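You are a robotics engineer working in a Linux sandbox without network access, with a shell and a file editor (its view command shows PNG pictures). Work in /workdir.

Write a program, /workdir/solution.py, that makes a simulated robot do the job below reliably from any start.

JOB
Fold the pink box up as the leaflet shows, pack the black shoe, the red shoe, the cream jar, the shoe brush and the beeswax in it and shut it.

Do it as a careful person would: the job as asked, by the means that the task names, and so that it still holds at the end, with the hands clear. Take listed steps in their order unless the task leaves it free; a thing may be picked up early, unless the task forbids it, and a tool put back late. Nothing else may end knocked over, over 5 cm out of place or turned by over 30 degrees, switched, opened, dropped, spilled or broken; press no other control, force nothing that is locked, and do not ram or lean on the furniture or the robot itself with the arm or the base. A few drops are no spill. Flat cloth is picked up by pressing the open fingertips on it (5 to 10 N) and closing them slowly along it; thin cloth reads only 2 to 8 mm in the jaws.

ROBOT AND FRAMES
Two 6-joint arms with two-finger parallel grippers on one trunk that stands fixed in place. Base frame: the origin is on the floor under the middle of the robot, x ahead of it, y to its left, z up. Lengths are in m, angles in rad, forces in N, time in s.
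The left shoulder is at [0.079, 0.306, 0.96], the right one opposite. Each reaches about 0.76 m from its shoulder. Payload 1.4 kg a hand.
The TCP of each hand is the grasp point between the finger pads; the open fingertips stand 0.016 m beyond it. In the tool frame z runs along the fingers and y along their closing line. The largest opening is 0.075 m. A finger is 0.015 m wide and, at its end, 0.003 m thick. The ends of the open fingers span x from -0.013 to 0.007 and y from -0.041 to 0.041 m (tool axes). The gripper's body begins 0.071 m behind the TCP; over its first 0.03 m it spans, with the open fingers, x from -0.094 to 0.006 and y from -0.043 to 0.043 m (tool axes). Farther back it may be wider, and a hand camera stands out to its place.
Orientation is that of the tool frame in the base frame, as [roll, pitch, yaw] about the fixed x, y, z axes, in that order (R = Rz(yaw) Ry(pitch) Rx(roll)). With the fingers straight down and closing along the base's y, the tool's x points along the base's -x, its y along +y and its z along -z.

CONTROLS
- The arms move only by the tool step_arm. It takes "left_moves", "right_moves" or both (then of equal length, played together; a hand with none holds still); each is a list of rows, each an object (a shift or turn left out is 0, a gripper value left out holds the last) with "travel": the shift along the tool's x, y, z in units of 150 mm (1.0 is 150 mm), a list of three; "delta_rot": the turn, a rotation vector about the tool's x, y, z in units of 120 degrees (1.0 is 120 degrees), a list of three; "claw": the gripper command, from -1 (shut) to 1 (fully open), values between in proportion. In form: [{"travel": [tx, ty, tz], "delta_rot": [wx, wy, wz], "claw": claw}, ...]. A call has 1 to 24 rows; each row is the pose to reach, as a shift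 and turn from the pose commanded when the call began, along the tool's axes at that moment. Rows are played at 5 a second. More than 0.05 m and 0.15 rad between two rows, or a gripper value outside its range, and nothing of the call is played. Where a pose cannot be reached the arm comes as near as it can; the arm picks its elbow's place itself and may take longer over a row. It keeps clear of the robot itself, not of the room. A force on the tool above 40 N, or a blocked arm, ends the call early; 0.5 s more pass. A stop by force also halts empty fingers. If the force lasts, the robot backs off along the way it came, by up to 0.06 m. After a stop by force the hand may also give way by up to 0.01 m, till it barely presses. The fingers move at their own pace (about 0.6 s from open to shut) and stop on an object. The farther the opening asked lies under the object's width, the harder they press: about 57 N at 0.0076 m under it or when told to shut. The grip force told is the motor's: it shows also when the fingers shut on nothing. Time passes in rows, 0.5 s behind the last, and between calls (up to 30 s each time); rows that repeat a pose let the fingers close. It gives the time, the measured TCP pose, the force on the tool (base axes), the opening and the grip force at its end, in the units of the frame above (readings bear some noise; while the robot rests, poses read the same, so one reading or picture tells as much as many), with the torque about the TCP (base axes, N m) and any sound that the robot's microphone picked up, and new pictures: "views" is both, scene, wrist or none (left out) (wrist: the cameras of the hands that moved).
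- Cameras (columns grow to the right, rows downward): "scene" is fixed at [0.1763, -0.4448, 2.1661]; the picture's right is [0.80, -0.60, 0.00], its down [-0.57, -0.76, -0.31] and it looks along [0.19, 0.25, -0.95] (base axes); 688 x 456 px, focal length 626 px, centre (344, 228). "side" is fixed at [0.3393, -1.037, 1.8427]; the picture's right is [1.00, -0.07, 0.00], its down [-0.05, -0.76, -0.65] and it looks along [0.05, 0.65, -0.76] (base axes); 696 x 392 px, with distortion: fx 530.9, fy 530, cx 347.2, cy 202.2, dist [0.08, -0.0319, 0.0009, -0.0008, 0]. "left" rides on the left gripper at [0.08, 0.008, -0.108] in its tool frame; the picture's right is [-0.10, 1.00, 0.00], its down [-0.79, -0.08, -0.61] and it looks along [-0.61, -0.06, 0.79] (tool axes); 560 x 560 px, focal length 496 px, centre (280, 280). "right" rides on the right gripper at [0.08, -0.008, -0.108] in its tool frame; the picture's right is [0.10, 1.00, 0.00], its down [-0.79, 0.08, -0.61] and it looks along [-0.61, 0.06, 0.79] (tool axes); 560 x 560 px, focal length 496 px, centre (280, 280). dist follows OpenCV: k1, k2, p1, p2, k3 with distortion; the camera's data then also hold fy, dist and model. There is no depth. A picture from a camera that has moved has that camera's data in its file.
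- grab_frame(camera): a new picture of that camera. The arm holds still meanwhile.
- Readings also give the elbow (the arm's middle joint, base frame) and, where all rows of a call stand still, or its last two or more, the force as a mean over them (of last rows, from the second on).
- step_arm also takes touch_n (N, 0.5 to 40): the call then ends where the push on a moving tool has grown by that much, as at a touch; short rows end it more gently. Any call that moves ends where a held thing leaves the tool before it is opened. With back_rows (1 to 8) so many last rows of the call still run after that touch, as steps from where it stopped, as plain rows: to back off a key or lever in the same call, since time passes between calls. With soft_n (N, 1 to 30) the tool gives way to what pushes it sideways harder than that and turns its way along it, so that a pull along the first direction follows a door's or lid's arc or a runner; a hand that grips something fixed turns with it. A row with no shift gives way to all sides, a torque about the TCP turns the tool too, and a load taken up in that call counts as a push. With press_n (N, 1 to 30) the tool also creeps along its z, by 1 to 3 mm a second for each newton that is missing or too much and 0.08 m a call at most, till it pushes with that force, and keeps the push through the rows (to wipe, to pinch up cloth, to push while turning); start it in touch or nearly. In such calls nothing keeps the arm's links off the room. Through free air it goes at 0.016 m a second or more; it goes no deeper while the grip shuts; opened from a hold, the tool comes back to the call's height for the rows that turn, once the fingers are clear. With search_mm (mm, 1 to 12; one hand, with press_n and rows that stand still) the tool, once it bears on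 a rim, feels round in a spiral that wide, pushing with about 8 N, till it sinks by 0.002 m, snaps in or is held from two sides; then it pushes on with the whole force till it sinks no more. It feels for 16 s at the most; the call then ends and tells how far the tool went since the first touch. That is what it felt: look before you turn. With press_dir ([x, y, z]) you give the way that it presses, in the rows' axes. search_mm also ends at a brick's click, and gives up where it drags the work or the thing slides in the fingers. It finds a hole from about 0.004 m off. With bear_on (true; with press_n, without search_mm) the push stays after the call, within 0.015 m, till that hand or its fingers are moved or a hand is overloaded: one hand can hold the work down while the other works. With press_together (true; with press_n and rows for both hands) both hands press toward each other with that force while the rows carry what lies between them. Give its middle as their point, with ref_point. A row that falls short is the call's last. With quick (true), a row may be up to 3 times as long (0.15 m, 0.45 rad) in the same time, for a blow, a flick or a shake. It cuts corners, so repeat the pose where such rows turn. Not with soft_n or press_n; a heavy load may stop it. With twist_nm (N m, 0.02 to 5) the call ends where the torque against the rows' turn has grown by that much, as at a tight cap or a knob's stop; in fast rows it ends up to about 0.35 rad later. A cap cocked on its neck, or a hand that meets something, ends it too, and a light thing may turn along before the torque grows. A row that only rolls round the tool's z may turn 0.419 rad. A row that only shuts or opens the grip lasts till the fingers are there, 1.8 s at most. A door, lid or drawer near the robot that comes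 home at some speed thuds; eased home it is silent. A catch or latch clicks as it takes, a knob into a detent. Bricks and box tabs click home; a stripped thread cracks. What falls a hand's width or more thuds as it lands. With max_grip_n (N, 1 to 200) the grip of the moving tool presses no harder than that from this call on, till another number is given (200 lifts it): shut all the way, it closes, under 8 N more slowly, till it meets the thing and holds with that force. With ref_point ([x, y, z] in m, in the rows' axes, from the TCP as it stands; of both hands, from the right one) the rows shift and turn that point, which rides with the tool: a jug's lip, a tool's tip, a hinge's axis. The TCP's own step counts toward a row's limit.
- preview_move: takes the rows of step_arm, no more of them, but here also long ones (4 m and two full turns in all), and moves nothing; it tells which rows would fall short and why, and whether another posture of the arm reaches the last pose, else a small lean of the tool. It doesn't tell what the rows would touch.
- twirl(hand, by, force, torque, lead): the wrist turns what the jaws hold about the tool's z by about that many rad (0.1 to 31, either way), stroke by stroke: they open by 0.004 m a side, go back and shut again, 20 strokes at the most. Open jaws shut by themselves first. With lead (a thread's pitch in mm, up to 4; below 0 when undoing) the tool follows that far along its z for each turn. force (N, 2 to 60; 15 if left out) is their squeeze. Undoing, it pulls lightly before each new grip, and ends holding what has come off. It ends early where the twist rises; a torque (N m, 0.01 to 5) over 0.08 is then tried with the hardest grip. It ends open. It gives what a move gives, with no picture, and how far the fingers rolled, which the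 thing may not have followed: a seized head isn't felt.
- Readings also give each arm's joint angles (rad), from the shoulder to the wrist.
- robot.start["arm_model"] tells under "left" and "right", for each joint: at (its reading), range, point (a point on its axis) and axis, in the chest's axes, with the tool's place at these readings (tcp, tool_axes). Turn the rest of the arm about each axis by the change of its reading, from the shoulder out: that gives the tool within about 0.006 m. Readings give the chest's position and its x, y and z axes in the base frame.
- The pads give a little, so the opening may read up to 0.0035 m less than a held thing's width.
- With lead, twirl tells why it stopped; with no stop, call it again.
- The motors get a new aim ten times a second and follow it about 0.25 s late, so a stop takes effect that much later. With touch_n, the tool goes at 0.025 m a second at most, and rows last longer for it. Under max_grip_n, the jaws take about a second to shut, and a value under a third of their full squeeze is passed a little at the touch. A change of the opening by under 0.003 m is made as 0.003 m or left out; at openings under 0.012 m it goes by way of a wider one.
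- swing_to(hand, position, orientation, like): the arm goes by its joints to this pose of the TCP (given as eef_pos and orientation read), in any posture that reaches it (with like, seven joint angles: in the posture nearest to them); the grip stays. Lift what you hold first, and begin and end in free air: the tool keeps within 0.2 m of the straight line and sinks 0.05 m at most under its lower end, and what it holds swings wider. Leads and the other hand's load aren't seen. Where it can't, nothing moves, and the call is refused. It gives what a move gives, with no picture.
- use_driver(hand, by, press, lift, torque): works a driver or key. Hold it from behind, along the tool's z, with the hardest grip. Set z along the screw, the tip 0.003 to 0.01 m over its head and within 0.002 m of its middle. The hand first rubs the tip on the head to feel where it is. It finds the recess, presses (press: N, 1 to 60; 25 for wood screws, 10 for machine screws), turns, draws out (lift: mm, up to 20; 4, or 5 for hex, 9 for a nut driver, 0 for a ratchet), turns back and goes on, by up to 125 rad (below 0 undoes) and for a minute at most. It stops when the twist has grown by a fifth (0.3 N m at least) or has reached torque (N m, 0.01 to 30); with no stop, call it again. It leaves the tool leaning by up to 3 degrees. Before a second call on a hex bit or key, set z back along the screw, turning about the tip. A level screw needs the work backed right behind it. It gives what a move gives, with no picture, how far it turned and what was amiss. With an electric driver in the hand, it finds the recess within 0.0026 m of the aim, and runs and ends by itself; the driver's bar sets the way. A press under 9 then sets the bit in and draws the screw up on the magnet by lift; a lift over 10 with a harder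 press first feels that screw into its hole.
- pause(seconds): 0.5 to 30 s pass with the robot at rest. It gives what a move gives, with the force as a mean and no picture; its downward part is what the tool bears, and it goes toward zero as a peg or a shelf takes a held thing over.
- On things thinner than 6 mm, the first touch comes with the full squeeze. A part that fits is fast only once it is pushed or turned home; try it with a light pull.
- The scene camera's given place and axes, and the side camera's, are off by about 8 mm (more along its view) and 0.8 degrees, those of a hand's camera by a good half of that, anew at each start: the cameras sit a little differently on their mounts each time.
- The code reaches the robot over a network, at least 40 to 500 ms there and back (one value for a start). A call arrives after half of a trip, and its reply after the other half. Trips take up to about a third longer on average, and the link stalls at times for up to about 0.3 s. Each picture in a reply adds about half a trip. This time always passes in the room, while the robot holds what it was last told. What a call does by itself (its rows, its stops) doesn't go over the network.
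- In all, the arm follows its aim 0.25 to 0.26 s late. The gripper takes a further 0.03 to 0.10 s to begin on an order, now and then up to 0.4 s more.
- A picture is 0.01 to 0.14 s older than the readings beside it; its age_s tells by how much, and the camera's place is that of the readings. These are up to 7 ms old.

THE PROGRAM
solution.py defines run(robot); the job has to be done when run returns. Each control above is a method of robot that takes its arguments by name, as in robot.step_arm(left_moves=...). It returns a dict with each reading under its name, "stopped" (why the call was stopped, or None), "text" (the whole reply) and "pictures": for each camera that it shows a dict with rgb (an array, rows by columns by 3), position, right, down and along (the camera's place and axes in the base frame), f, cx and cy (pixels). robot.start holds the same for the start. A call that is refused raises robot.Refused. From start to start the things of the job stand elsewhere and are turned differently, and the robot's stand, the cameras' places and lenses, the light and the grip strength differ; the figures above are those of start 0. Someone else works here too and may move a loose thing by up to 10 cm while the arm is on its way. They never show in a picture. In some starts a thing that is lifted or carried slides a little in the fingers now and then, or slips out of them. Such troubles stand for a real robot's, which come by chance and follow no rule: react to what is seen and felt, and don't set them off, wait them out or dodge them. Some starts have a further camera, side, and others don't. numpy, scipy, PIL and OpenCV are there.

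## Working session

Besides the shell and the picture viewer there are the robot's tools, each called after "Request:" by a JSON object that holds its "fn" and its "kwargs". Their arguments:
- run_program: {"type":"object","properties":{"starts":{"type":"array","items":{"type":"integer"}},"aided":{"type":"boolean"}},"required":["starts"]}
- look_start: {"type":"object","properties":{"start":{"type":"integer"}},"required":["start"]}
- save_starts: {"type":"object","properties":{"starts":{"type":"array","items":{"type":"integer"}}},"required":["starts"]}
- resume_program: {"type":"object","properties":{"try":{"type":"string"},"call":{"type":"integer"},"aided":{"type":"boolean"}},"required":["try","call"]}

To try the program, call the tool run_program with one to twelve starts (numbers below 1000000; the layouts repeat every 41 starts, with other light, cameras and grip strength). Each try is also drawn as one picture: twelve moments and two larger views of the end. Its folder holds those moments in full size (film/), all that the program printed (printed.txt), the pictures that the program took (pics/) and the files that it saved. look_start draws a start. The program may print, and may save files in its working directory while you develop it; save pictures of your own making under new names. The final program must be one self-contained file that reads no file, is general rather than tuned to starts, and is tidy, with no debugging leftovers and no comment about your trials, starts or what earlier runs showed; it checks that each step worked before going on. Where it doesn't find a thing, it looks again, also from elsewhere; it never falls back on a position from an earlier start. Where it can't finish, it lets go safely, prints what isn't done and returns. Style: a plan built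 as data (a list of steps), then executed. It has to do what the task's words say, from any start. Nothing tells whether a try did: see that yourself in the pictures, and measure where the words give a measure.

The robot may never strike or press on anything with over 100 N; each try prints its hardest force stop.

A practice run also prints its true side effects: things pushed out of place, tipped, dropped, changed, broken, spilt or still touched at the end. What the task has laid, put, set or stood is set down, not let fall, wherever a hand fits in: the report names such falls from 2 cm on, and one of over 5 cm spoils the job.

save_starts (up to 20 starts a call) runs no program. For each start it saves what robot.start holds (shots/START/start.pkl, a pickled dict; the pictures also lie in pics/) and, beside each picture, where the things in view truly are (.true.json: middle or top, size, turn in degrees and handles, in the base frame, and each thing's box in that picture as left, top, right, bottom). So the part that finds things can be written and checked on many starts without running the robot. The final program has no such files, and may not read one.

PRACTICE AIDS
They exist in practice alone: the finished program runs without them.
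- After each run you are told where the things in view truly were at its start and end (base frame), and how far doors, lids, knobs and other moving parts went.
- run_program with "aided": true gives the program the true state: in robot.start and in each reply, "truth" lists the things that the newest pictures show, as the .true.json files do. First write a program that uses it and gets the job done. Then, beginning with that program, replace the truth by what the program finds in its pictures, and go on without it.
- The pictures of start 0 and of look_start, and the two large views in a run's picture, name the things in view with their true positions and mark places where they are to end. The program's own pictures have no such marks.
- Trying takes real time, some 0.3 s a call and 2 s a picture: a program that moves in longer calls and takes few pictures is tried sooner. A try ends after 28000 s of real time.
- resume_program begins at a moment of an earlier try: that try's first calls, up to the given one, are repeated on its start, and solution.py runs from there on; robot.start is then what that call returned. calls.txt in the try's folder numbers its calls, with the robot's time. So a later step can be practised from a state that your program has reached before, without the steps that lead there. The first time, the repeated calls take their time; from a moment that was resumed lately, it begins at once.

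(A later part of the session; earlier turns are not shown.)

```bash
cd /workdir; cat > src/f_plan.py <<'EOF'
# ---------------------------------------------------------------- arranging the two arms

FINGER_END = 6.3            # half the width of a fingertip
ENOUGH = 22.0               # more room than this is worth nothing
NOTHING = np.zeros((0, 3))


class Way:
    """A way to use one hand on the box. It is laid out in the box's frame, and then given to an arm."""

    cost = 0.0

    def given(self, arm, box):
        way = copy.copy(self)
        way.arm, way.frame = arm, box @ self.frame
        return way

    def miss(self):
        """How far the fingertip is from where it was sent, in the base frame."""
        return self.arm.goal.point(self.arm.tool()) - self.arm.goal.point()


class Finger(Way):
    """One finger, steered in the cross-section of a crease: x outward and z up from the hinge line."""

    def __init__(self, frame, sense, pitch, along=0.0):
        self.frame, self.sense, self.along, self.pitch = frame, sense, along, pitch
        self.cost = abs(pitch) / 8

    def at(self, x, z, lean, gap, force=(0, 0), inner=False):
        """The outer finger's tip, or the inner one's, at a point; lean tips the hand outward."""
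        spot = np.array([-FINGER_END * np.sign(self.pitch), self.sense * (gap if inner else -gap) / 2, TIP])
        turn = ry(lean) @ rz(90 * self.sense) @ DOWN @ ry(self.pitch)
        return Pose(self.frame @ shift(x, self.along, z) @ turn @ shift(*-spot), gap,
                    self.frame[:3, :3] @ (force[0], 0, force[1]), spot)

    def place(self):
        return self.arm.goal.point(inverse(self.frame) @ self.arm.tool())[::2]

    def push(self):
        return (self.arm.push() @ self.frame[:3, :3])[::2]


class Hold(Way):
    """Both open fingertips pressing the blank to the table."""

    def __init__(self, spot, roll, lean, force, gap=OPEN):
        self.frame, self.turn = shift(*spot, CARD), rz(roll) @ DOWN @ ry(lean)
        self.spot = np.array([-FINGER_END * np.sign(lean), 0, TIP])
        self.force, self.gap, self.cost = force, gap, abs(lean) / 15

    def at(self, height, share=0.0):
        return Pose(self.frame @ shift(z=height) @ self.turn @ shift(*-self.spot), self.gap,
                    self.frame[:3, :3] @ self.force * share, self.spot)

    def outline(self):
        return [self.at(65), self.at(32), self.at(0), self.at(0, 1)]


def holds(spots, rolls, force):
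    return [Hold(spot, roll + flip, lean, force)
            for spot in spots for roll in rolls for flip in (0, 180) for lean in (-30, -15, 0, 15, 30)]


def nearby(points, poses, distance):
    places = poses.tool[..., :3, 3].reshape(-1, 3)
    return points[((points > places.min(0) - distance) & (points < places.max(0) + distance)).all(1)]


def sweep(arm, poses, obstacles, tall=NOTHING):
    """Pose by pose, the room that an arm has, and the balls that it fills: truly, as read and as commanded."""
    world, hand = arm.cell.world, arm.hand
    expected, command, room = arm.plan(poses)
    frames = links(hand, np.stack([expected + world.offsets(hand), expected, command], -2))
    filled = balls(frames, poses.gap[..., None])
    filled[..., 0, :, :] = apply(world.stand(hand), filled[..., 0, :, :])
    tips = apply(poses.tool, np.multiply.outer(poses.gap, [(0, 0.5, 0), (0, -0.5, 0)]) + (0, 0, TIP))
    rooms = [room, 100 - length(frames[6][..., 2, :3, 3] - frames[6][..., 1, :3, 3]),
             (beam_distance(filled[..., ::2, :, :]) - np.maximum(RADII, 8)).min((-1, -2)),
             np.where(tips[..., 2] < TABLE + 5, arm.cell.inside_table(tips), ENOUGH).min(-1),
             hand_clearance(poses.tool, poses.gap, nearby(obstacles, poses, 220)) - 3]
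    tall = np.r_[tall, obstacles[obstacles[:, 2] > TABLE + 70]]
    if len(tall):
        distances = cKDTree(tall).query(filled[..., 0, BEHIND_HAND, :], distance_upper_bound=110)[0]
        rooms.append((distances - RADII[BEHIND_HAND]).min(-1))
    return np.minimum(np.min(rooms, 0), ENOUGH), filled


def between(these, those):
    """The least room between the balls of two arms: truly, and as the robot reckons when it moves either."""
    these, those = these[..., (0, 2, 1, 2), :, :] - (350, 0, 900), those[..., (0, 1, 2, 2), :, :] - (350, 0, 900)
    these, those = these.astype(np.float32), those.astype(np.float32)
    squares = (these ** 2).sum(-1)[..., None] + (those ** 2).sum(-1)[..., None, :] - 2 * these @ those.swapaxes(-1, -2)
    return (np.sqrt(abs(squares)) - np.maximum(RADII[:, None] + RADII, 10)).min((-1, -2, -3))


class Ways:
    """Those of some ways for which the box itself, given as points, leaves room."""

    def __init__(self, ways, points):
        poses = stack([stack(way.outline()) for way in ways])
        room = np.minimum(hand_bottom(poses.tool, poses.gap), hand_clearance(poses.tool, poses.gap, points) + 3).min(1)
        self.ways, self.poses = np.array(ways)[room > 0], poses[room > 0]
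        self.room, self.tall = np.minimum(room[room > 0] * 2, ENOUGH), points[points[:, 2] > 70][::3]

    def open_to(self, arm, box, obstacles):
        """The ways that an arm can go when the box is at a place, as (way, room, balls) and the best first."""
        poses = self.poses.moved(box)
        index = np.flatnonzero(slack(solve(arm.hand, poses.tool)).min(1) > -3)
        if not len(index):
            return []
        room, filled = sweep(arm, poses[index], obstacles, apply(box, self.tall))
        found = zip(self.ways[index], np.minimum(room.min(1), self.room[index]), filled)
        return sorted([option for option in found if option[1] > 0], key=lambda option: option[0].cost - option[1])


def arrange(cell, box, work, help=None, obstacles=NOTHING, best=-np.inf):
    """The best working way, with the best way for the other hand to help if that is wanted, and their score."""
    best = (best, None, None)
    for hand, arm in cell.arms.items():
        other, helpers = cell.arms[OTHER[hand]], None
        for way, room, filled in work.open_to(arm, box, obstacles):
            if room - way.cost <= best[0]:
                break
            if help is None:
                best = room - way.cost, way.given(arm, box), None
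                continue
            helpers = help.open_to(other, box, obstacles) if helpers is None else helpers
            hopes = np.array([min(room, its_room) - way.cost - helper.cost for helper, its_room, _ in helpers])
            for first in range(0, len(helpers), 12):
                group = [i for i in np.argsort(-hopes, kind="stable")[first:first + 12] if hopes[i] > best[0]]
                if not group:
                    break
                theirs = np.array([helpers[i][2] for i in group])
                apart = np.minimum(between(filled, theirs[:, -1:]).min(1), between(filled[:1], theirs[:, :-1]).min(1))
                scores = np.minimum(hopes[group], apart - way.cost - [helpers[i][0].cost for i in group])
                if scores.max() > best[0]:
                    best = scores.max(), way.given(arm, box), helpers[group[scores.argmax()]][0].given(other, box)
    return best


EOF
python3 - <<'EOF'
p='/workdir/src/b_box.py'; s=open(p).read()
s=s.replace('''        length = np.linalg.norm(b - a)
        count = int(length // spacing)
        points += [a + (b - a) * (i + 0.5) / count for i in range(count)]
        directions += [(b - a) / length] * count
''','''        count = int(length(b - a) // spacing)
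        points += [a + (b - a) * (i + 0.5) / count for i in range(count)]
        directions += [unit(b - a)] * count
''')
s=s.rstrip()+'''


def crease_frame(angles, name):
    return unfold(np.eye(4), angles)[PANELS[name][0]] @ CREASE[name]


def family(*names):
    """Panels with all that hangs on them."""
    children = [child for child, panel in PANELS.items() if panel[0] in names]
    return [*names, *family(*children)] if names else []


def surface(angles, without=(), lowest=12.0):
    """Points on the panels that stand off the table, in the box's frame."""
    parts = [apply(pose, FACES[name]) for name, pose in unfold(np.eye(4), angles).items() if name not in without]
    points = np.concatenate(parts)
    return points[points[:, 2] > lowest]


'''
s=s.replace('''

def unfold(box''','''FACES = {name: rim[0][::2] for name, rim in RIMS.items()}
FACES["lid"] = np.r_[FACES["lid"], grid(range(-102, 103, 17), range(124, 222, 16), [CARD / 2])]


def unfold(box''')
open(p,'w').write(s)
p='/workdir/src/c_arm.py'; s=open(p).read()
s=s.replace('''    def call(self, name''','''    def inside_table(self, points):
        return np.minimum(points[..., 0] - self.near_edge, self.left_edge - points[..., 1])

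    def call(self, name''')
s=s.replace('''        self.world = World()
''','''        self.world = World()
        self.near_edge, self.left_edge = 0.0, 1000.0
''')
open(p,'w').write(s)
p='/workdir/src/d_see.py'; s=open(p).read()
s=s.replace('''    def panels(self, state=None):
        state = self.state if state is None else state
        return unfold(self.box(state), {name: state[i] for name, i in self.ANGLE.items()})
''','''    def angles(self, state=None):
        return {name: (self.state if state is None else state)[i] for name, i in self.ANGLE.items()}

    def panels(self, state=None):
        return unfold(self.box(state), self.angles(state))
''')
open(p,'w').write(s)
EOF
cat > src/g_fold.py <<'EOF'
# ---------------------------------------------------------------- folding

def take_places(cell, way, hold=None):
    """Bring the working hand over its place, look, and set the other hand down on the blank."""
    world, before = cell.world, cell.world.box()
    park(cell, OTHER[way.arm.hand])
    travel(way.arm, Pose(way.outline()[0].tool, OPEN))
    world.doubt_box(3, 1)
    world.see_box(cell.look(way.arm.hand))
    moved = world.box() @ inverse(before)
    way.frame = moved @ way.frame
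    if hold:
        hold.frame = moved @ hold.frame
        travel(hold.arm, hold.at(65))
        hold.arm.move(hold.at(10))
        hold.arm.settle(1.5)
        hold.arm.move(hold.at(0), hold.at(0, 1), step=5)


def leave_places(cell, way, hold=None):
    if hold:
        hold.arm.move(hold.at(0), step=8)
        hold.arm.move(hold.at(65))
    park(cell, OTHER[way.arm.hand], way.arm.hand)


def swept(angles, name, *stages):
    """The box's points at all stages of a crease's turn."""
    return np.concatenate([surface(angles)] + [surface({**angles, name: stage}, set(PANELS) - set(family(name))) for stage in stages])


class SideStroke(Finger):
    """The outer finger's pad lifts a side wall by its edge."""

    WIDTH, YIELD, FIRM, LEAN, GAP = 41.1, 5.7, 11.0, 4.0, 74.0

    def beside(self, height, force=(0, 0), off=5.0):
        return self.at(self.WIDTH + off, height - CARD / 2, self.LEAN, self.GAP, force)

    def along_arc(self, angle, rest, overlap, most):
        """The pose with the wall at an angle, its edge so far up the pad, and the force that this takes."""
        need = self.YIELD * np.clip((angle - rest) / (18 + 0.4 * rest), 0, 1)
        inward = min(most, max(need, 2.0) / max(sin(angle), 0.01))
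        lift = (need - inward * sin(angle)) / max(cos(angle), 0.3)
        x, z = self.WIDTH * cos(angle) + CARD / 2 * sin(angle), self.WIDTH * sin(angle) - CARD / 2 * cos(angle)
        return self.at(x, z - overlap, self.LEAN, self.GAP, (-inward, lift))

    def outline(self):
        return [self.beside(60), self.along_arc(0, 0, 0, self.FIRM), self.along_arc(24, 0, 0, self.FIRM),
                self.along_arc(45, 5, 3, 8), self.along_arc(70, 5, 3, 8)]


def lift_side_ways(angles, name):
    frame, outward = crease_frame(angles, name), np.sign(CREASE[name][0, 3])
    strokes = [SideStroke(frame, sense, pitch) for sense in (1, -1) for pitch in (-30, -20, -10, 0, 10, 20)]
    return (Ways(strokes, surface(angles, family(name))),
            Ways(holds([(-outward * x, 0) for x in (20, 45, 70)], (-35, -15, 0, 15, 35), (2 * outward, 0, -23)), swept(angles, name, 70)))


def touch_table(finger, above, down):
    """Set the fingertip on the table, and take the height read there for the table's."""
    finger.arm.move(above)
    finger.arm.settle()
    finger.arm.move(Pose(down.tool, down.gap, at=down.at), down, step=5)
    if -1.5 < finger.miss()[2] < 5:
        finger.frame = shift(z=finger.miss()[2]) @ finger.frame


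def meet_edge(stroke, force):
    """Push the finger against the flap's edge, and take the place where it stops for the edge's."""
    touch_table(stroke, stroke.beside(10), stroke.beside(0, (0, -2)))
    stroke.arm.move(stroke.beside(0, (-3, -3), 0), stroke.beside(0, (-force, -2), 0), step=6)
    stroke.frame = shift(*np.clip(stroke.miss()[:2], -10, 10)) @ stroke.frame
    stroke.arm.move(stroke.beside(0, (-force, -2), 0), step=6)
    show("anch", stroke)


def lift_side(cell, name, stroke, hold):
    arm, frame = stroke.arm, stroke.frame
    meet_edge(stroke, stroke.FIRM)
    for angle in range(10, 39, 4):
        arm.move(stroke.along_arc(angle, 0, 0, stroke.FIRM), step=3)
        show(angle, stroke)
        if stroke.place()[1] > stroke.WIDTH * sin(23) - CARD / 2 or stroke.push()[0] > -6:
            break
    if stroke.push()[0] > -6:
        arm.move(stroke.at(-20, 25, stroke.LEAN, stroke.GAP))
    stroke.frame = frame
    arm.move(stroke.beside(12), step=12)
    meet_edge(stroke, 8)
    arm.move(*[stroke.along_arc(angle, 5, 3, 8) for angle in range(10, 71, 5)], step=3)
    show("up", stroke)
    stroke.frame = frame
    arm.move(stroke.beside(35), stroke.beside(60), step=10)
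    show("rel", stroke)
    cell.world.set_angle(name, 43, 10)


class Clamp(Finger):
    """The jaws take a raised flap from its free edge and turn it round its crease; the table holds the rest flat."""

    RADIUS = 15.0

    def around(self, angle, inner=0.0, outer=0.0, back=0.0, press=0.0):
        """The tool in line with the flap at an angle, the pads so far to its inner and outer side."""
        radius = self.RADIUS + back
        return self.at(radius * cos(angle) + outer * sin(angle), radius * sin(angle) - outer * cos(angle),
                       90 - angle, inner + outer, (0, -press))

    def outline(self):
        return [self.around(75, 8, 32, 60), self.around(75, 8, 32), self.around(110), self.around(145, press=3)]


def bend_side_ways(angles, name):
    frame = crease_frame(angles, name)
    clamps = [Clamp(frame, sense, pitch) for sense in (1, -1) for pitch in (-40, -30, -20, -10, 0, 10, 20)]
    return Ways(clamps, surface(angles, family(name))), None


def bend_side(cell, name, clamp, _):
    arm = clamp.arm
    arm.move(clamp.around(75, 8, 32, 30))
    arm.settle(1.5)
    arm.move(clamp.around(75, 8, 32))
    show("astride", clamp)
    arm.move(*[clamp.around(75, 8, outer) for outer in (24, 16, 8)], *[clamp.around(75, half, half) for half in (4, 0, 0, 0)])
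    show("clamped", clamp)
    arm.move(*[clamp.around(angle, press=3) for angle in np.linspace(80, 146, 12)], turn=7)
    cell.call("pause", seconds=7)
    show("over", clamp)
    arm.move(*[clamp.around(angle) for angle in range(135, 84, -10)])
    arm.move(*[clamp.around(85, 12, 12)] * 3, clamp.around(85, 12, 12, 60))
    show("rel", clamp)
    cell.world.set_angle(name, 85, 3)


class Twist(Way):
    """The jaws take a flap whose crease stands upright from above, and roll to fold it."""

    MOST = 153.0

    def __init__(self, frame, sense, radius, height, ahead):
        self.frame, self.radius, self.height, self.ahead, self.cost = frame, radius, height, ahead, ahead / 20
        down = np.array([0, -np.sign(frame[2, 1]), 0])
        self.turn = pose_of(np.c_[(sense, 0, 0), np.cross(down, (sense, 0, 0)), down])

    def at(self, angle, gap=0.0, lift=0.0):
        """The tool on the flap at an angle; it does not roll back farther than it starts ahead of the flap."""
        spot = apply(ry(-angle), (self.radius, 0, 0))
        turn = ry(-max(angle, self.ahead)) @ self.turn
        return Pose(self.frame @ shift(*spot) @ turn @ shift(z=-TIP - self.height - lift), gap)

    def astride(self, lift=0.0):
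        return self.at(0, 20 + 0.55 * self.ahead, lift)

    def outline(self):
        return [self.astride(45), self.astride(), *map(self.at, np.linspace(self.ahead, self.MOST, 5)), self.at(89, 20, 45)]


def ear_ways(angles, name):
    frame, outward = crease_frame(angles, name), np.sign(CREASE[name][0, 3])
    twists = [Twist(frame, sense, 33, 1, ahead) for sense in (1, -1) for ahead in (0, 30, 58)]
    spots = [(-outward * x, y) for x, y in ((65, 0), (80, 175), (0, 200), (70, -125))]
    return (Ways(twists, surface(angles, (name, PANELS[name][0]))),
            Ways(holds(spots, (-45, 0, 45, 90), (0, 0, -8)), swept(angles, name, 90, 150)))


def fold_ear(cell, name, twist, _):
    arm, wide = twist.arm, twist.astride().gap
    arm.move(twist.astride(45), twist.astride(45), twist.astride(25))
    arm.settle(1.5)
    arm.move(twist.astride(), *[twist.at(twist.ahead * share, wide * (1 - share)) for share in (0.25, 0.5, 0.75, 1, 1, 1)], step=10)
    show("clamped", twist)
    arm.move(*[twist.at(angle) for angle in np.linspace(twist.ahead, twist.MOST, 12)], turn=7)
    cell.call("pause", seconds=5)
    show("over", twist)
    arm.move(*[twist.at(angle) for angle in range(139, 88, -10)], *[twist.at(89, 20)] * 2, twist.at(89, 20, 45), turn=7)
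    show("rel", twist)
    cell.world.set_angle(name, 89, 5)


class Roll(Finger):
    """The inner fingertip lifts the front wall by the inner wall's edge, pushes it over and presses it down inside."""

    WIDTH, TORQUE, BACK, GAP, LEAN = 87.6, 270.0, 2.7, 55.0, -2.0
    TOP, TOP_WIDTH = 41.1, 6.6

    def tip(self, x, z, force=(0, 0), gap=GAP, lean=LEAN):
        return self.at(x, z, lean, gap, force, inner=True)

    def beside(self, height, force=(0, 0), off=5.0):
        return self.tip(self.WIDTH + self.BACK + off, height - CARD / 2, force)

    def rising(self, angle, overlap, rest=None, peak=45):
        """The three panels rise as one, their edge so far up the finger's back; rest is where they spring back to."""
        need = np.interp(angle, (0, 22, 40, 85), (0, 300, 310, 220)) / self.WIDTH
        inward = min(8.0, max(need, 2.0) / max(sin(angle), 0.01))
        if rest:
            need *= np.clip((angle - rest) / (peak - rest), 0, 1)
            inward = need / sin(angle)
        lift = (need - inward * sin(angle)) / max(cos(angle), 0.3)
        x, z = self.WIDTH * cos(angle) + CARD / 2 * sin(angle), self.WIDTH * sin(angle) - CARD / 2 * cos(angle)
        return self.tip(x + self.BACK + 0.17 * overlap, z - overlap, (-inward, lift))

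    def tipping(self, angle, overlap):
        """The front wall stands against the sides, and the inner wall tips over by an angle."""
        radius = self.WIDTH - self.TOP - overlap
        along, across = np.array([-sin(angle), cos(angle)]), np.array([-cos(angle), -sin(angle)])
        x, z = (self.BACK, self.TOP) + radius * along - CARD / 2 * across
        force = np.interp(angle, (0, 28, 90), (0, 255, 210)) / radius
        ease = np.interp(angle, (45, 80), (0, 1))
        return self.tip(x + 2 * ease, z, (1.3 * ease - force * cos(angle), -force * sin(angle)))

    def outline(self):
        return [self.beside(60), self.rising(0, 0), self.rising(45, 3), self.tipping(28, 8), self.tipping(60, 8),
                self.tip(-30, 31, (1, -10), 42, 0), self.tip(-8, 5, (0, -22), 0, 0)]


def roll_ways(angles, name):
    frame = crease_frame(angles, name)
    rolls = [Roll(frame, sense, pitch) for sense in (1, -1) for pitch in (-30, -20, -10, 0, 10, 20)]
    return (Ways(rolls, surface(angles, family(name) + ["left front ear", "right front ear"])),
            Ways(holds([(x, 45) for x in (-35, 0, 35)], (70, 90, 110), (0, -3, -22)), swept(angles, name, 90)))


EOF
cat > maps.py <<'EOF'
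from dry import *
def fmap(title, job, yaws, xs=(300,340,380,420,460,500), ys=(-120,-60,0,60,120), obstacles=NOTHING):
    t=time.time(); rows=[[] for _ in xs]
    for yaw in yaws:
        for i,x in enumerate(xs):
            sc=[min(arrange(cell, shift(x,y,TABLE)@rz(yaw), *j, obstacles, -1)[0] for j in job) for y in ys[::-1]]
            rows[i].append(''.join('%3.0f'%s if s>-1 else '  .' for s in sc))
    print(title, '%.3f s'%((time.time()-t)/len(yaws)/len(xs)/len(ys)/len(job))); print('     '+' |'.join(('yaw %d'%y).center(3*len(ys)) for y in yaws))
    for x,r in list(zip(xs,rows))[::-1]: print(x,'',' |'.join(r))
Z={n:0.0 for n in HINGES}
S={**Z,'left side':85,'right side':85}; E={**S,**{n:89 for n in HINGES if 'ear' in n}}; F={**E,'front wall':90,'wall top':80,'inner wall':100}
EOF
cat > t1.py <<'EOF'
from maps import *
Y=(-90,-60,-30,0,30,60,90)
fmap('right side', [lift_side_ways(Z,'right side'), bend_side_ways(Z,'right side')], Y)
fmap('left side', [lift_side_ways(Z,'left side'), bend_side_ways(Z,'left side')], Y)
fmap('front', [roll_ways(E,'front wall')], Y)
fmap('ears', [ear_ways(S,n) for n in HINGES if 'ear' in n], Y)
EOF
python3 t1.py
```

```text
right side 0.008 s
         yaw -90     |    yaw -60     |    yaw -30     |     yaw 0      |     yaw 30     |     yaw 60     |     yaw 90    
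500    8  . 10  .  . | 10 11 10  .  . |  .  .  .  .  . |  .  .  .  .  . |  .  .  .  .  . |  . -0 10 12 10 |  .  .  9  .  8
460   16  7 18 11  . | 10 18  7  2  5 |  .  .  1  3  1 |  .  .  .  .  . |  1  5 -1  .  . |  3  2  7 18 10 |  . 11 17  6 14
420   18 10 18 20 11 | 18 20 11  7  7 |  .  3  5  5  5 |  .  .  .  .  . |  7  7  5  3  . |  8  8 10 20 18 | 11 20 18 10 18
380   20 10 18 20 20 | 18 20 14 13 11 |  2  5  5  5  6 |  .  .  .  .  . |  6  7  7  5  4 | 11 13 16 20 18 | 20 20 18 10 20
340   21 13 18 21 22 | 18 20 19 17 14 |  5  4 10  6  6 |  6  8  2  6  5 |  6  6 10  7  5 | 13 17 20 20 18 | 22 20 18 17 21
300   17  . -0 18 22 | 16 13 12 15 15 |  2  4  3  5  6 |  0  .  .  .  0 |  6  5  4  5  3 | 16 17 14 13 18 | 22 21  1  . 19
left side 0.006 s
         yaw -90     |    yaw -60     |    yaw -30     |     yaw 0      |     yaw 30     |     yaw 60     |     yaw 90    
500    .  . 10  .  8 |  .  .  .  3  7 |  .  .  .  .  . |  .  .  .  .  . |  .  .  .  .  . |  7  2  .  .  . |  8  .  9  .  .
460    . 11 18  7 16 |  .  .  8 17 13 |  .  .  .  3  1 |  .  .  .  .  . |  2  3  .  .  . | 13 17  8  .  . | 14  6 17 11  .
420   11 20 18 10 18 |  .  7 18 20 20 |  .  .  4  4  8 |  1  3  .  2  . |  7  4  4  .  . | 20 20 18  7  . | 18 10 18 20 11
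380   20 20 18 10 20 |  4 -0 12 20 17 |  .  6  2  0  1 |  .  .  .  .  . |  1  0  2  6  . | 17 20 16  .  4 | 20 10 18 20 20
340   22 21 18 13 21 |  5  .  . 16 14 |  .  .  .  .  . |  .  .  .  .  . |  .  .  .  .  . | 14 17  .  .  5 | 21 17 18 20 22
300   22 18 -0  . 17 | 10  0  . 12 10 |  .  .  .  .  . |  .  .  .  .  . |  .  .  .  .  . | 11 13  .  . 10 | 19  .  1 21 22
front 0.007 s
         yaw -90     |    yaw -60     |    yaw -30     |     yaw 0      |     yaw 30     |     yaw 60     |     yaw 90    
500    .  .  .  .  . |  .  2  .  .  . |  .  5  6  .  . |  .  .  5  6  . |  .  .  .  .  . |  .  .  .  .  . |  .  .  .  .  .
460    .  .  .  .  . |  .  6  6  .  . |  .  8  8  6  . |  .  7  9  6  6 |  .  .  2  .  . |  .  .  .  .  . |  .  .  .  .  .
420    .  .  .  .  . |  2  7 10  4  . |  9 12 17 10  6 |  5 13 10  9  6 |  .  4  6  1  . |  .  .  .  .  . |  .  .  .  .  .
380    .  .  .  .  . |  .  5  8  5  1 | 13 18 18 16  6 | 11 13 13 13  5 |  4  6  8  5  . |  .  .  .  2 -1 |  5  .  .  .  5
340    .  .  .  .  . |  .  .  .  .  . | 13 17 18 18 14 | 13 13 18 13  4 | 12  3  4  5  0 |  . -1  2  1  1 |  4  0  .  0  4
300    .  .  .  .  . |  .  .  .  .  . |  5  4  4  4  4 | 13 18 18 12  5 | 11  5  5  5  3 |  .  .  .  .  . |  .  .  .  .  .
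ears 0.005 s
         yaw -90     |    yaw -60     |    yaw -30     |     yaw 0      |     yaw 30     |     yaw 60     |     yaw 90    
500    .  .  .  .  . |  .  .  .  .  . |  .  .  .  .  . |  .  .  .  .  . |  .  .  .  .  . |  .  .  .  .  . |  .  .  .  .  .
460    .  .  .  .  . |  .  .  .  .  . |  .  .  .  .  . |  .  .  .  .  . |  .  .  .  .  . |  .  .  .  .  . |  .  .  .  .  .
420    .  .  .  .  . |  .  .  .  .  . |  .  .  .  .  . |  .  .  .  .  . |  .  .  .  .  . |  .  .  .  .  . |  .  .  .  .  .
380    .  .  .  .  . |  .  .  .  .  . |  .  .  .  .  2 |  .  .  .  .  . |  .  .  .  .  . |  .  .  .  .  . |  .  .  .  .  .
340    .  .  .  .  . |  .  .  .  .  . |  .  .  .  .  . |  1  .  0  .  1 |  .  .  .  .  . |  .  .  .  .  . |  .  .  .  .  .
300    .  .  .  .  . |  .  .  .  .  . |  .  .  .  .  . |  .  .  .  .  . |  .  .  .  .  . |  .  .  .  .  . |  .  .  .  .  .
```

```bash
cd /workdir; cat > t1.py <<'EOF'
from maps import *
Y=(-90,-60,-30,0,30,60,90)
for n in HINGES:
    if 'ear' in n:
        j=ear_ways(S,n); print([(round(w.ahead),round(r)) for w,r in zip(j[0].ways,j[0].room)]); fmap(n, [j], Y); 
        if 'front' in n: fmap(n+' alone', [(j[0],None)], Y)
EOF
python3 t1.py
```

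```text
[(0, 22), (30, 22), (58, 22), (0, 22), (30, 22), (58, 22)]
left front ear 0.007 s
         yaw -90     |    yaw -60     |    yaw -30     |     yaw 0      |     yaw 30     |     yaw 60     |     yaw 90    
500   13 19 19 18  . | 20 20 22 21  . | 14  9 17 17  8 |  2 20 20 20 22 |  . 22 22 22 22 |  .  .  4 18 14 |  .  .  .  .  .
460   16 19 19 19 20 | 20 20 22 20 20 | 14 17 15 17 17 | 16 20 20 20 22 | 22 22 22 22 22 |  . 20 22 22 17 |  .  .  .  .  .
420   14 18 17 20 20 | 19 19 18 17 16 | 15 16 16 19 17 | 19 20 20 20 22 | 22 22 22 22 22 | 19 22 22 22 20 |  .  .  .  .  .
380   11 12 11 11 12 |  .  .  .  .  . |  2  2  2  2  3 | 19 18 20 20 22 | 22 22 22 22 22 | 22 22 22 22 22 |  .  7  .  .  .
340    .  .  .  .  . |  .  .  .  .  . |  .  .  .  .  . |  1  1  0  0  1 | 22 22 22 22 22 | 15 15 13 13 13 |  9 13  0  .  .
300    .  .  .  .  . |  .  .  .  .  . |  .  .  .  .  . |  .  .  .  .  . |  .  .  .  .  . |  9  9 10  8  8 | 19 14  8  .  .
left front ear alone 0.001 s
         yaw -90     |    yaw -60     |    yaw -30     |     yaw 0      |     yaw 30     |     yaw 60     |     yaw 90    
500   13 19 19 18 12 | 20 20 22 22  . | 22 22 22 19 19 | 22 22 20 20 22 |  . 22 22 22 22 |  .  .  4 18 14 |  .  .  .  .  .
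460   16 19 19 19 20 | 20 20 22 22 22 | 22 22 22 22 19 | 22 22 20 20 22 | 22 22 22 22 22 |  . 20 22 22 17 |  .  .  .  .  .
420   19 19 19 22 22 | 19 19 19 19 19 | 20 20 20 20 19 | 22 21 20 20 22 | 22 22 22 22 22 | 19 22 22 22 20 |  .  .  .  .  .
380   13 12 12 22 22 |  .  5  .  .  . |  2  2  2  2  3 | 22 18 20 20 22 | 22 22 22 22 22 | 22 22 22 22 22 |  1  7  .  .  .
340    .  . 14 22 22 |  .  .  .  .  . |  .  .  .  .  . |  1  1  0  0  1 | 22 22 22 22 22 | 22 22 22 22 22 | 19 13  0  .  .
300    .  .  .  .  . |  .  .  .  .  . |  .  .  .  .  . |  .  .  .  .  . |  .  .  .  .  . | 19 19 10 10 10 | 22 21  8  .  .
[(0, 22), (30, 22), (58, 22), (0, 22), (30, 22), (58, 22)]
left back ear 0.007 s
         yaw -90     |    yaw -60     |    yaw -30     |     yaw 0      |     yaw 30     |     yaw 60     |     yaw 90    
500    .  .  .  .  . | 15 21  7  .  . | 20 21 22 22  . | 13 18 18 18 13 |  .  7 22 22 21 |  . 22 22 20 20 |  . 15 19 19 13
460    .  .  .  .  . | 18 22 22 22  . | 21 22 22 22 22 | 20 18 20 21 16 |  . 22 22 22 22 | 22 22 22 20 20 | 17 19 19 19 16
420    .  .  .  .  . | 21 22 22 22 20 | 22 22 22 22 22 | 20 20 20 21 20 | -0 20 20 20 20 | 19 19 19 19 19 | 20 19 17 17 12
380    .  .  .  7  . | 22 22 22 22 22 | 22 22 22 22 22 | 21 20 20 18 20 |  4  4  3  3  3 |  .  .  .  .  . | 16 16 15 14 14
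340    .  .  1 14 12 | 22 22 22 22 22 | 22 22 22 22 22 |  1  0  0  1  1 |  .  .  .  .  . |  .  .  .  .  . |  .  .  .  .  .
300    .  .  8 22 22 |  7  7  7  6  6 |  .  .  .  .  . |  .  .  .  .  . |  .  .  .  .  . |  .  .  .  .  . |  .  .  .  .  .
[(0, 22), (30, 22), (58, 22), (0, 22), (30, 22), (58, 22)]
right front ear 0.004 s
         yaw -90     |    yaw -60     |    yaw -30     |     yaw 0      |     yaw 30     |     yaw 60     |     yaw 90    
500    . 18 19 19 13 |  .  .  .  .  . |  .  .  .  .  . |  .  .  .  .  . |  .  .  .  .  . |  .  .  .  .  . |  .  .  .  .  .
460   20 19 19 19 16 |  .  .  .  .  . |  .  .  .  6 14 |  .  .  .  .  . |  .  .  .  .  . |  .  .  .  .  . |  .  .  .  .  .
420   20 20 17 18 14 |  .  .  .  .  . |  .  .  9 22 22 |  .  .  .  .  . |  .  .  .  .  . |  .  .  .  .  . |  .  .  .  .  .
380   12 11 11 12 11 | 16  4  .  .  . |  .  .  6 19 22 |  .  .  . 10 22 |  .  .  .  .  . | 17 12  0  .  . |  .  .  .  7  .
340    .  .  .  .  . | 19 12  .  .  . |  .  .  2 17 22 |  7  . 22 22 22 | 13  1  .  . 21 | 19  9  .  .  . |  .  .  0 13  9
300    .  .  .  .  . |  .  .  .  .  . |  .  .  . 14 22 |  . 22 22 22 22 | 18 18  1  .  . | 19  6  .  .  . |  .  .  8 14 19
right front ear alone 0.001 s
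         yaw -90     |    yaw -60     |    yaw -30     |     yaw 0      |     yaw 30     |     yaw 60     |     yaw 90    
500   12 18 19 19 13 |  .  .  .  .  . |  .  .  .  .  . |  .  .  .  .  . |  .  .  .  .  . |  .  .  .  .  . |  .  .  .  .  .
460   20 19 19 19 16 |  .  .  .  .  . |  .  .  .  6 14 |  .  .  .  .  . |  .  .  .  .  . |  .  .  .  .  . |  .  .  .  .  .
420   22 22 19 19 19 |  1  .  .  .  . |  .  .  9 22 22 |  .  .  .  .  . |  .  .  .  .  . |  .  .  .  .  . |  .  .  .  .  .
380   22 22 12 12 13 | 22  4  .  .  . |  .  .  6 19 22 |  .  .  . 10 22 |  .  .  .  .  . | 19 12  0  .  . |  .  .  .  7  1
340   22 22 14  .  . | 22 12  .  .  . | 21  .  2 17 22 |  7  . 22 22 22 | 14  1  .  . 22 | 19  9  .  .  6 |  .  .  0 13 19
300    .  .  .  .  . | 22 22  .  .  . | 22  9  . 14 22 | 20 22 22 22 22 | 19 19  1 22 22 | 19  6  .  9 20 |  .  .  8 21 22
[(0, 22), (30, 22), (58, 22), (0, 22), (30, 22), (58, 22)]
right back ear 0.004 s
         yaw -90     |    yaw -60     |    yaw -30     |     yaw 0      |     yaw 30     |     yaw 60     |     yaw 90    
500    .  .  .  .  . |  .  .  .  .  . |  .  .  .  .  . |  .  .  .  .  . |  .  .  .  .  . |  .  .  .  .  . | 13 19 19 15  .
460    .  .  .  .  . |  .  .  .  .  . |  .  .  .  .  . |  .  .  .  .  . | 12  3  .  .  . |  .  .  .  .  . | 16 19 19 19 17
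420    .  .  .  .  . |  .  .  .  . -1 |  .  .  .  .  . |  .  .  .  .  . | 22 21  9  .  . |  .  .  .  .  . | 12 17 17 19 20
380    .  7  .  .  . |  .  .  0 12 19 |  .  .  .  .  2 | 22  9  .  .  . | 22 19  6  .  . |  .  .  .  4 16 | 14 14 15 16 16
340   12 14  1  .  . |  .  .  .  9 19 | 10  .  .  1 17 | 22 22 21  .  9 | 22 16  2  .  8 |  .  .  . 12 19 |  .  .  .  .  .
300   22 22  8  .  . |  .  .  .  6 19 |  .  .  4 19 19 | 16 19 20 20 18 | 22 13  .  .  . |  .  . -0 -0 -0 |  .  .  .  .  .
```

```bash
cd /workdir; python3 - <<'EOF'
import cv2,numpy as np,glob
best=None
for f in sorted(glob.glob('runs/*/pics/*_left.png'))+sorted(glob.glob('runs/*/pics/*_right.png')):
    i=cv2.imread(f); h=cv2.cvtColor(i,cv2.COLOR_BGR2HSV)
    s=((h[...,2]<70)[:330].astype(np.uint8)); e=cv2.Canny(i[:380],80,160).mean()
    best=max(best or (0,''),(e,f))
print(best)
i=cv2.imread(best[1])[::-1,::-1]; cv2.imwrite('v/a.png',cv2.resize(i,None,fx=1.6,fy=1.6,interpolation=cv2.INTER_CUBIC))
EOF
ls v
```

```text
(np.float64(16.540249060150376), 'runs/002_start1/pics/000_left.png')
a.png
b.png
ballfit.pkl
fit.pkl
m1.png
m2.png
poses.pkl
probe_frames.pkl
rel.pkl
t1.png
t2.png
tpl.npy
tpl.png
```

View /workdir/v/a.png

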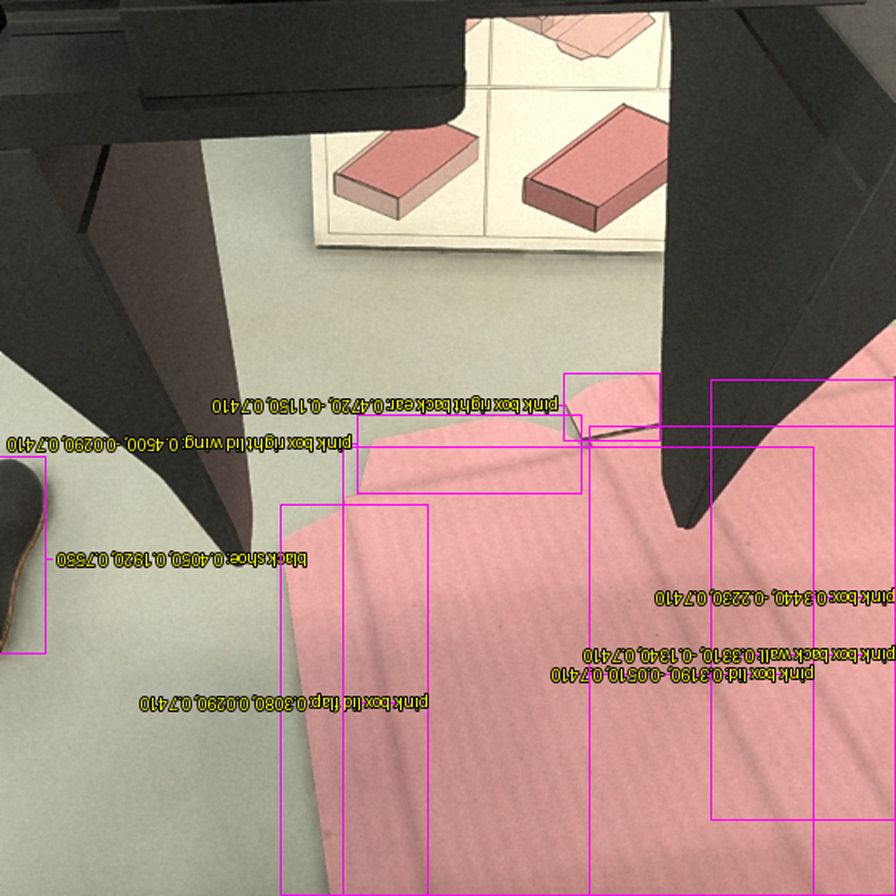

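```bash
cd /workdir; python3 - <<'EOF'
import cv2,numpy as np,glob,pickle
r=[]
for n in range(60):
    s=pickle.load(open(f'shots/{n}/start.pkl','rb'))
    for c,p in s['pictures'].items():
        i=p['rgb']; g=cv2.cvtColor(i,cv2.COLOR_RGB2GRAY); w=(g>np.percentile(g,99)*0.88).astype(np.uint8); w=cv2.morphologyEx(w,cv2.MORPH_CLOSE,np.ones((15,15)))
        e=(cv2.Canny(i,80,160)>0)&(cv2.erode(w,np.ones((5,5)))>0); r.append((e.sum(),n,c,np.argwhere(e)))
r.sort(key=lambda x:-x[0]); T=[]
for k,n,c,e in r[:3]:
    i=pickle.load(open(f'shots/{n}/start.pkl','rb'))['pictures'][c]['rgb']; a,b=np.percentile(e,3,0).astype(int),np.percentile(e,97,0).astype(int); print(k,n,c,a,b)
    i=i[max(a[0]-10,0):b[0]+10,max(a[1]-10,0):b[1]+10]; i=i[::-1,::-1] if c in('left','right') else i
    T.append(cv2.resize(i,(640,560),interpolation=cv2.INTER_CUBIC))
cv2.imwrite('v/a.png',np.hstack(T)[...,::-1])
EOF
```

```text
4515 34 scene [22 36] [436 425]
4449 37 scene [ 4 17] [212 267]
3941 23 scene [  3 284] [143 670]
```

View /workdir/v/a.png

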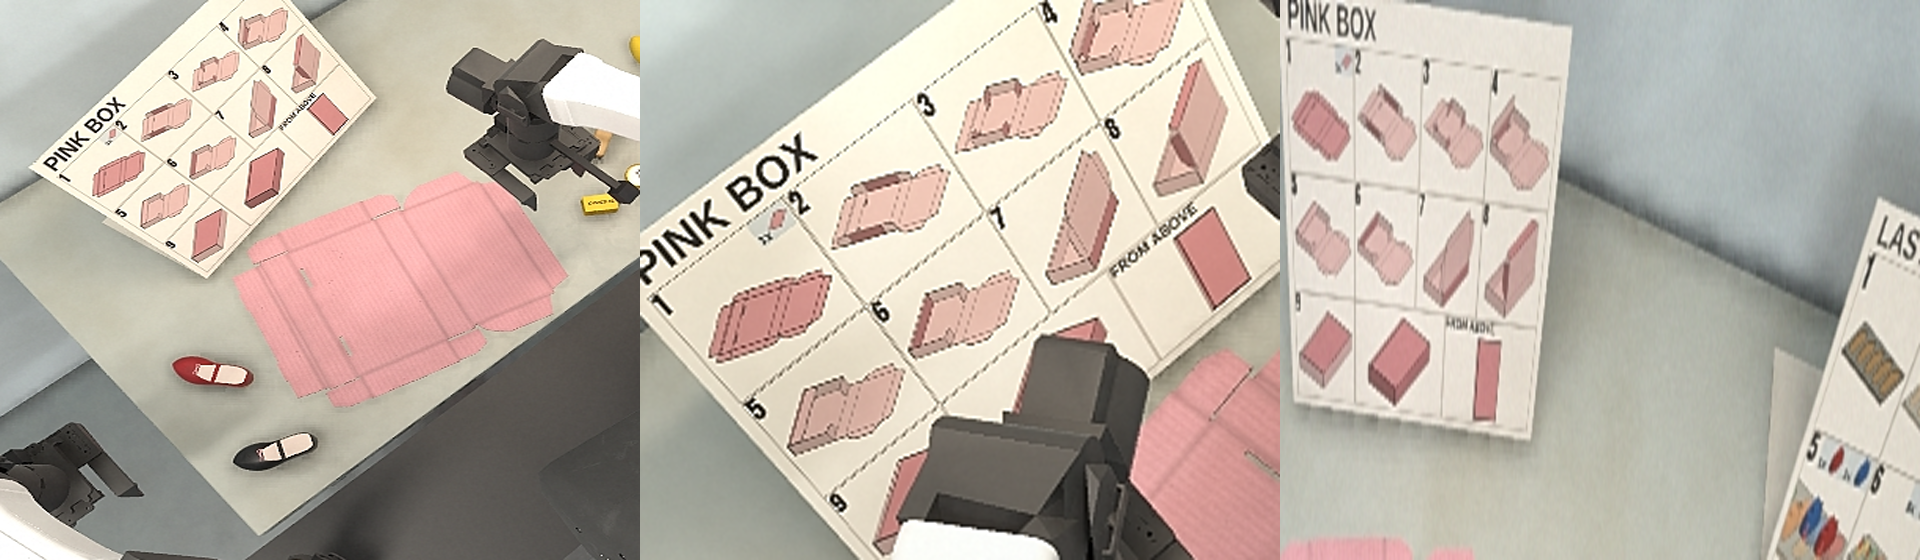

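```bash
cd /workdir; cat > y6.py <<'EOF'
class Grip(Way):
    """The jaws take a flap and turn it round its crease. With no pitch the tool points at the crease, else partly along it."""

    def __init__(self, frame, sense, pitch, ahead, spot, most):
        self.frame, self.sense, self.pitch, self.ahead, self.spot, self.most = frame, sense, pitch, ahead, spot, most
        self.turn = rz(pitch) @ pose_of(np.c_[(0, sense, 0), (0, 0, -sense), (-1, 0, 0)])
        self.cost = ahead / 15

    def at(self, angle, play=0.0, back=0.0, press=0.0):
        """The tool on the flap at an angle; it does not roll back farther than it starts ahead of the flap."""
        lead = max(self.ahead - angle, 0)
        middle = 8 * cos(self.pitch)
        tool = (self.frame @ ry(-angle) @ shift(*self.spot) @ shift(middle) @ ry(-lead) @ shift(-middle)
                @ self.turn @ shift(z=-TIP - back))
        return Pose(tool, 2 * play + 0.5 * lead, self.frame[:3, :3] @ (0, 0, -press))

    def outline(self):
        return [self.at(0, 10, 50), self.at(0, 10), *map(self.at, np.linspace(self.ahead, self.most, 5)), self.at(0.6 * self.most, 10, 50)]


def wing_ways(angles, name, pitches=(0, 20, 40, 55, 70, 85), most=142):
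    frame, up = crease_frame(angles, name), np.sign(CREASE[name][0, 3])
    grips = [Grip(frame, sense, up * pitch, ahead, (16 + 8 * sin(pitch), up * (0 + 18 * sin(pitch))), most)
             for sense in (1, -1) for pitch in pitches for ahead in (0, 25, 45)]
    return (Ways(grips, surface(angles, [name])),
            Ways(holds([(x, y) for x in (-70, 0, 70) for y in (-25, 15)], (0, 45, 90, 135), (0, 0, -10)), swept(angles, name, 90)))
EOF
cat > t1.py <<'EOF'
from maps import *
exec(open('y6.py').read())
Y=(-120,-90,-60,-30,0,30,60,90)
for bw,lid in ((19,12),(35,12),(55,12),(55,30)):
    A={**F,'back wall':bw,'lid':lid}
    j=wing_ways(A,'right wing'); print([(round(w.pitch),w.sense,w.ahead,round(r)) for w,r in zip(j[0].ways,j[0].room) if w.ahead==25]); fmap('right wing %d %d'%(bw,lid), [j], Y, xs=(320,360,400,440,480))
EOF
python3 t1.py
```

```text
[(20, 1, 25, 20), (40, 1, 25, 20), (55, 1, 25, 14), (70, 1, 25, 8), (85, 1, 25, 1), (0, -1, 25, 20), (20, -1, 25, 19), (40, -1, 25, 7)]
right wing 19 12 0.004 s
         yaw -120    |    yaw -90     |    yaw -60     |    yaw -30     |     yaw 0      |     yaw 30     |     yaw 60     |     yaw 90    
480    .  .  .  .  . |  .  .  .  .  . |  .  .  .  .  . |  .  .  .  .  . |  .  .  .  .  . |  .  5  8  8  8 | 12 17 19 19 19 |  6 17 17  9  9
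440    .  .  .  .  . |  .  .  .  .  . |  .  .  .  .  . |  .  .  .  .  . |  .  .  .  .  . |  5  7  9 11 12 | 16 18 19 19 19 | 16 16 17  7  .
400    .  .  .  .  . |  .  .  .  .  . |  .  .  .  .  . |  .  .  .  .  . |  .  .  .  .  . |  5  9 11 12 14 | 16 18 19 19 19 | -0 -0  .  .  .
360    .  .  .  .  . |  .  .  .  .  9 |  .  .  .  .  . |  .  .  .  .  . |  .  .  .  .  1 |  5  9 12 14 17 |  7  7  6  6  6 |  .  .  .  .  .
320    .  .  .  .  1 |  .  .  .  6  8 |  .  .  .  3  . |  .  .  .  .  . |  .  .  .  2  5 | -0  5 15 17 17 |  .  .  .  .  . |  .  .  .  .  .
[(20, 1, 25, 20), (40, 1, 25, 20), (55, 1, 25, 14), (70, 1, 25, 8), (85, 1, 25, 1), (0, -1, 25, 20), (20, -1, 25, 19), (40, -1, 25, 7)]
right wing 35 12 0.005 s
         yaw -120    |    yaw -90     |    yaw -60     |    yaw -30     |     yaw 0      |     yaw 30     |     yaw 60     |     yaw 90    
480    .  .  .  .  . |  .  .  .  .  . |  .  .  .  .  . |  .  .  .  .  . |  .  .  .  .  . |  1  1  7  8  8 | 12 14 14 14 14 |  6 10 11  8  7
440    .  .  .  .  . |  .  .  .  .  9 |  .  .  .  .  . |  .  .  .  .  . |  .  .  .  .  . |  1  6  8  8  8 | 14 14 16 15 14 | 11 12 12 12  7
400    .  .  .  .  . |  .  .  .  3  9 |  .  .  .  .  . |  .  .  .  .  . |  .  .  .  .  . |  5  8  8  8 14 | 14 15 16 17 17 | 10 11 11 11  2
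360    .  .  .  .  . |  .  .  .  0  2 |  .  .  3  3  . |  .  .  .  .  . |  .  .  .  1  1 |  7  8 11 14 14 | 14 15 17 17 17 |  .  .  .  .  .
320    .  .  .  .  . |  .  .  .  .  4 |  .  .  .  .  . |  .  .  .  .  . |  .  .  .  1  1 |  8 11 12 14 14 | 14 14 14 14 14 |  .  .  .  .  .
[(0, 1, 25, 13), (20, 1, 25, 20), (40, 1, 25, 20), (55, 1, 25, 14), (70, 1, 25, 8), (85, 1, 25, 1), (0, -1, 25, 20), (20, -1, 25, 19), (40, -1, 25, 7)]
right wing 55 12 0.007 s
         yaw -120    |    yaw -90     |    yaw -60     |    yaw -30     |     yaw 0      |     yaw 30     |     yaw 60     |     yaw 90    
480    .  .  .  .  . |  .  .  .  .  0 |  .  .  .  .  . |  .  .  .  .  . |  .  .  .  .  . |  .  1  1  0  . |  7  8  8  8  1 |  3  3  8  5 -1
440    .  .  .  .  . |  .  .  . -1  0 |  .  .  .  .  . |  .  .  .  .  . |  .  .  .  .  . |  1  1  1  1  1 |  8  8  8  8  8 |  5  8  8  4  3
400    .  .  .  .  . |  .  .  .  0  2 |  .  .  3  3  . |  .  .  .  .  . |  .  .  .  .  . |  1  1  8  3  1 |  8  8  8  8  8 |  8  8  8  7  3
360    .  .  .  .  5 |  .  .  .  2  2 |  .  0  3  3  3 |  .  .  .  .  . |  .  .  .  .  . |  3  8  8  8  4 | 11  8  8  8  8 |  8  8  7  7  7
320    .  .  .  3  6 |  .  .  .  2  2 |  .  0  3  3  2 |  .  .  .  .  . |  .  .  1  1  . |  6  6  8  8  8 | 10 11  8  8  8 |  1 -1  .  .  .
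[(20, 1, 25, 20), (40, 1, 25, 20), (55, 1, 25, 14), (70, 1, 25, 8), (85, 1, 25, 1), (20, -1, 25, 19), (40, -1, 25, 7)]
right wing 55 30 0.005 s
         yaw -120    |    yaw -90     |    yaw -60     |    yaw -30     |     yaw 0      |     yaw 30     |     yaw 60     |     yaw 90    
480    .  .  .  .  . |  .  .  .  3  3 |  .  .  .  .  . |  .  .  .  .  . |  .  .  .  .  . |  .  .  .  .  . |  1  1  .  .  . |  .  1  1  1  .
440    .  .  .  .  5 |  .  .  3  3  3 |  .  .  0  0  . |  .  .  .  .  . |  .  .  .  .  . |  .  .  .  .  . |  1  1  1  .  . |  2  1  1 -1 -1
400    .  .  .  .  3 |  .  .  5  3  2 |  .  0  0  0  0 |  .  .  .  .  . |  .  .  .  .  . |  1  1  .  .  . |  1  1  1  1  . |  3  3  3 -1 -1
360    .  .  .  .  4 |  .  1  5  5  2 |  .  2  5  1  0 |  .  .  .  .  . |  .  .  .  .  . |  1  1  1  .  . |  5  1  1  1  1 |  3  3  3  2 -1
320    .  .  .  .  . |  .  1  5  5  3 |  3  2  2  2  0 |  .  .  .  .  . |  .  .  .  .  . |  1  1  1  1  . |  6  5  2  1  1 |  2  1  3  2  .
```

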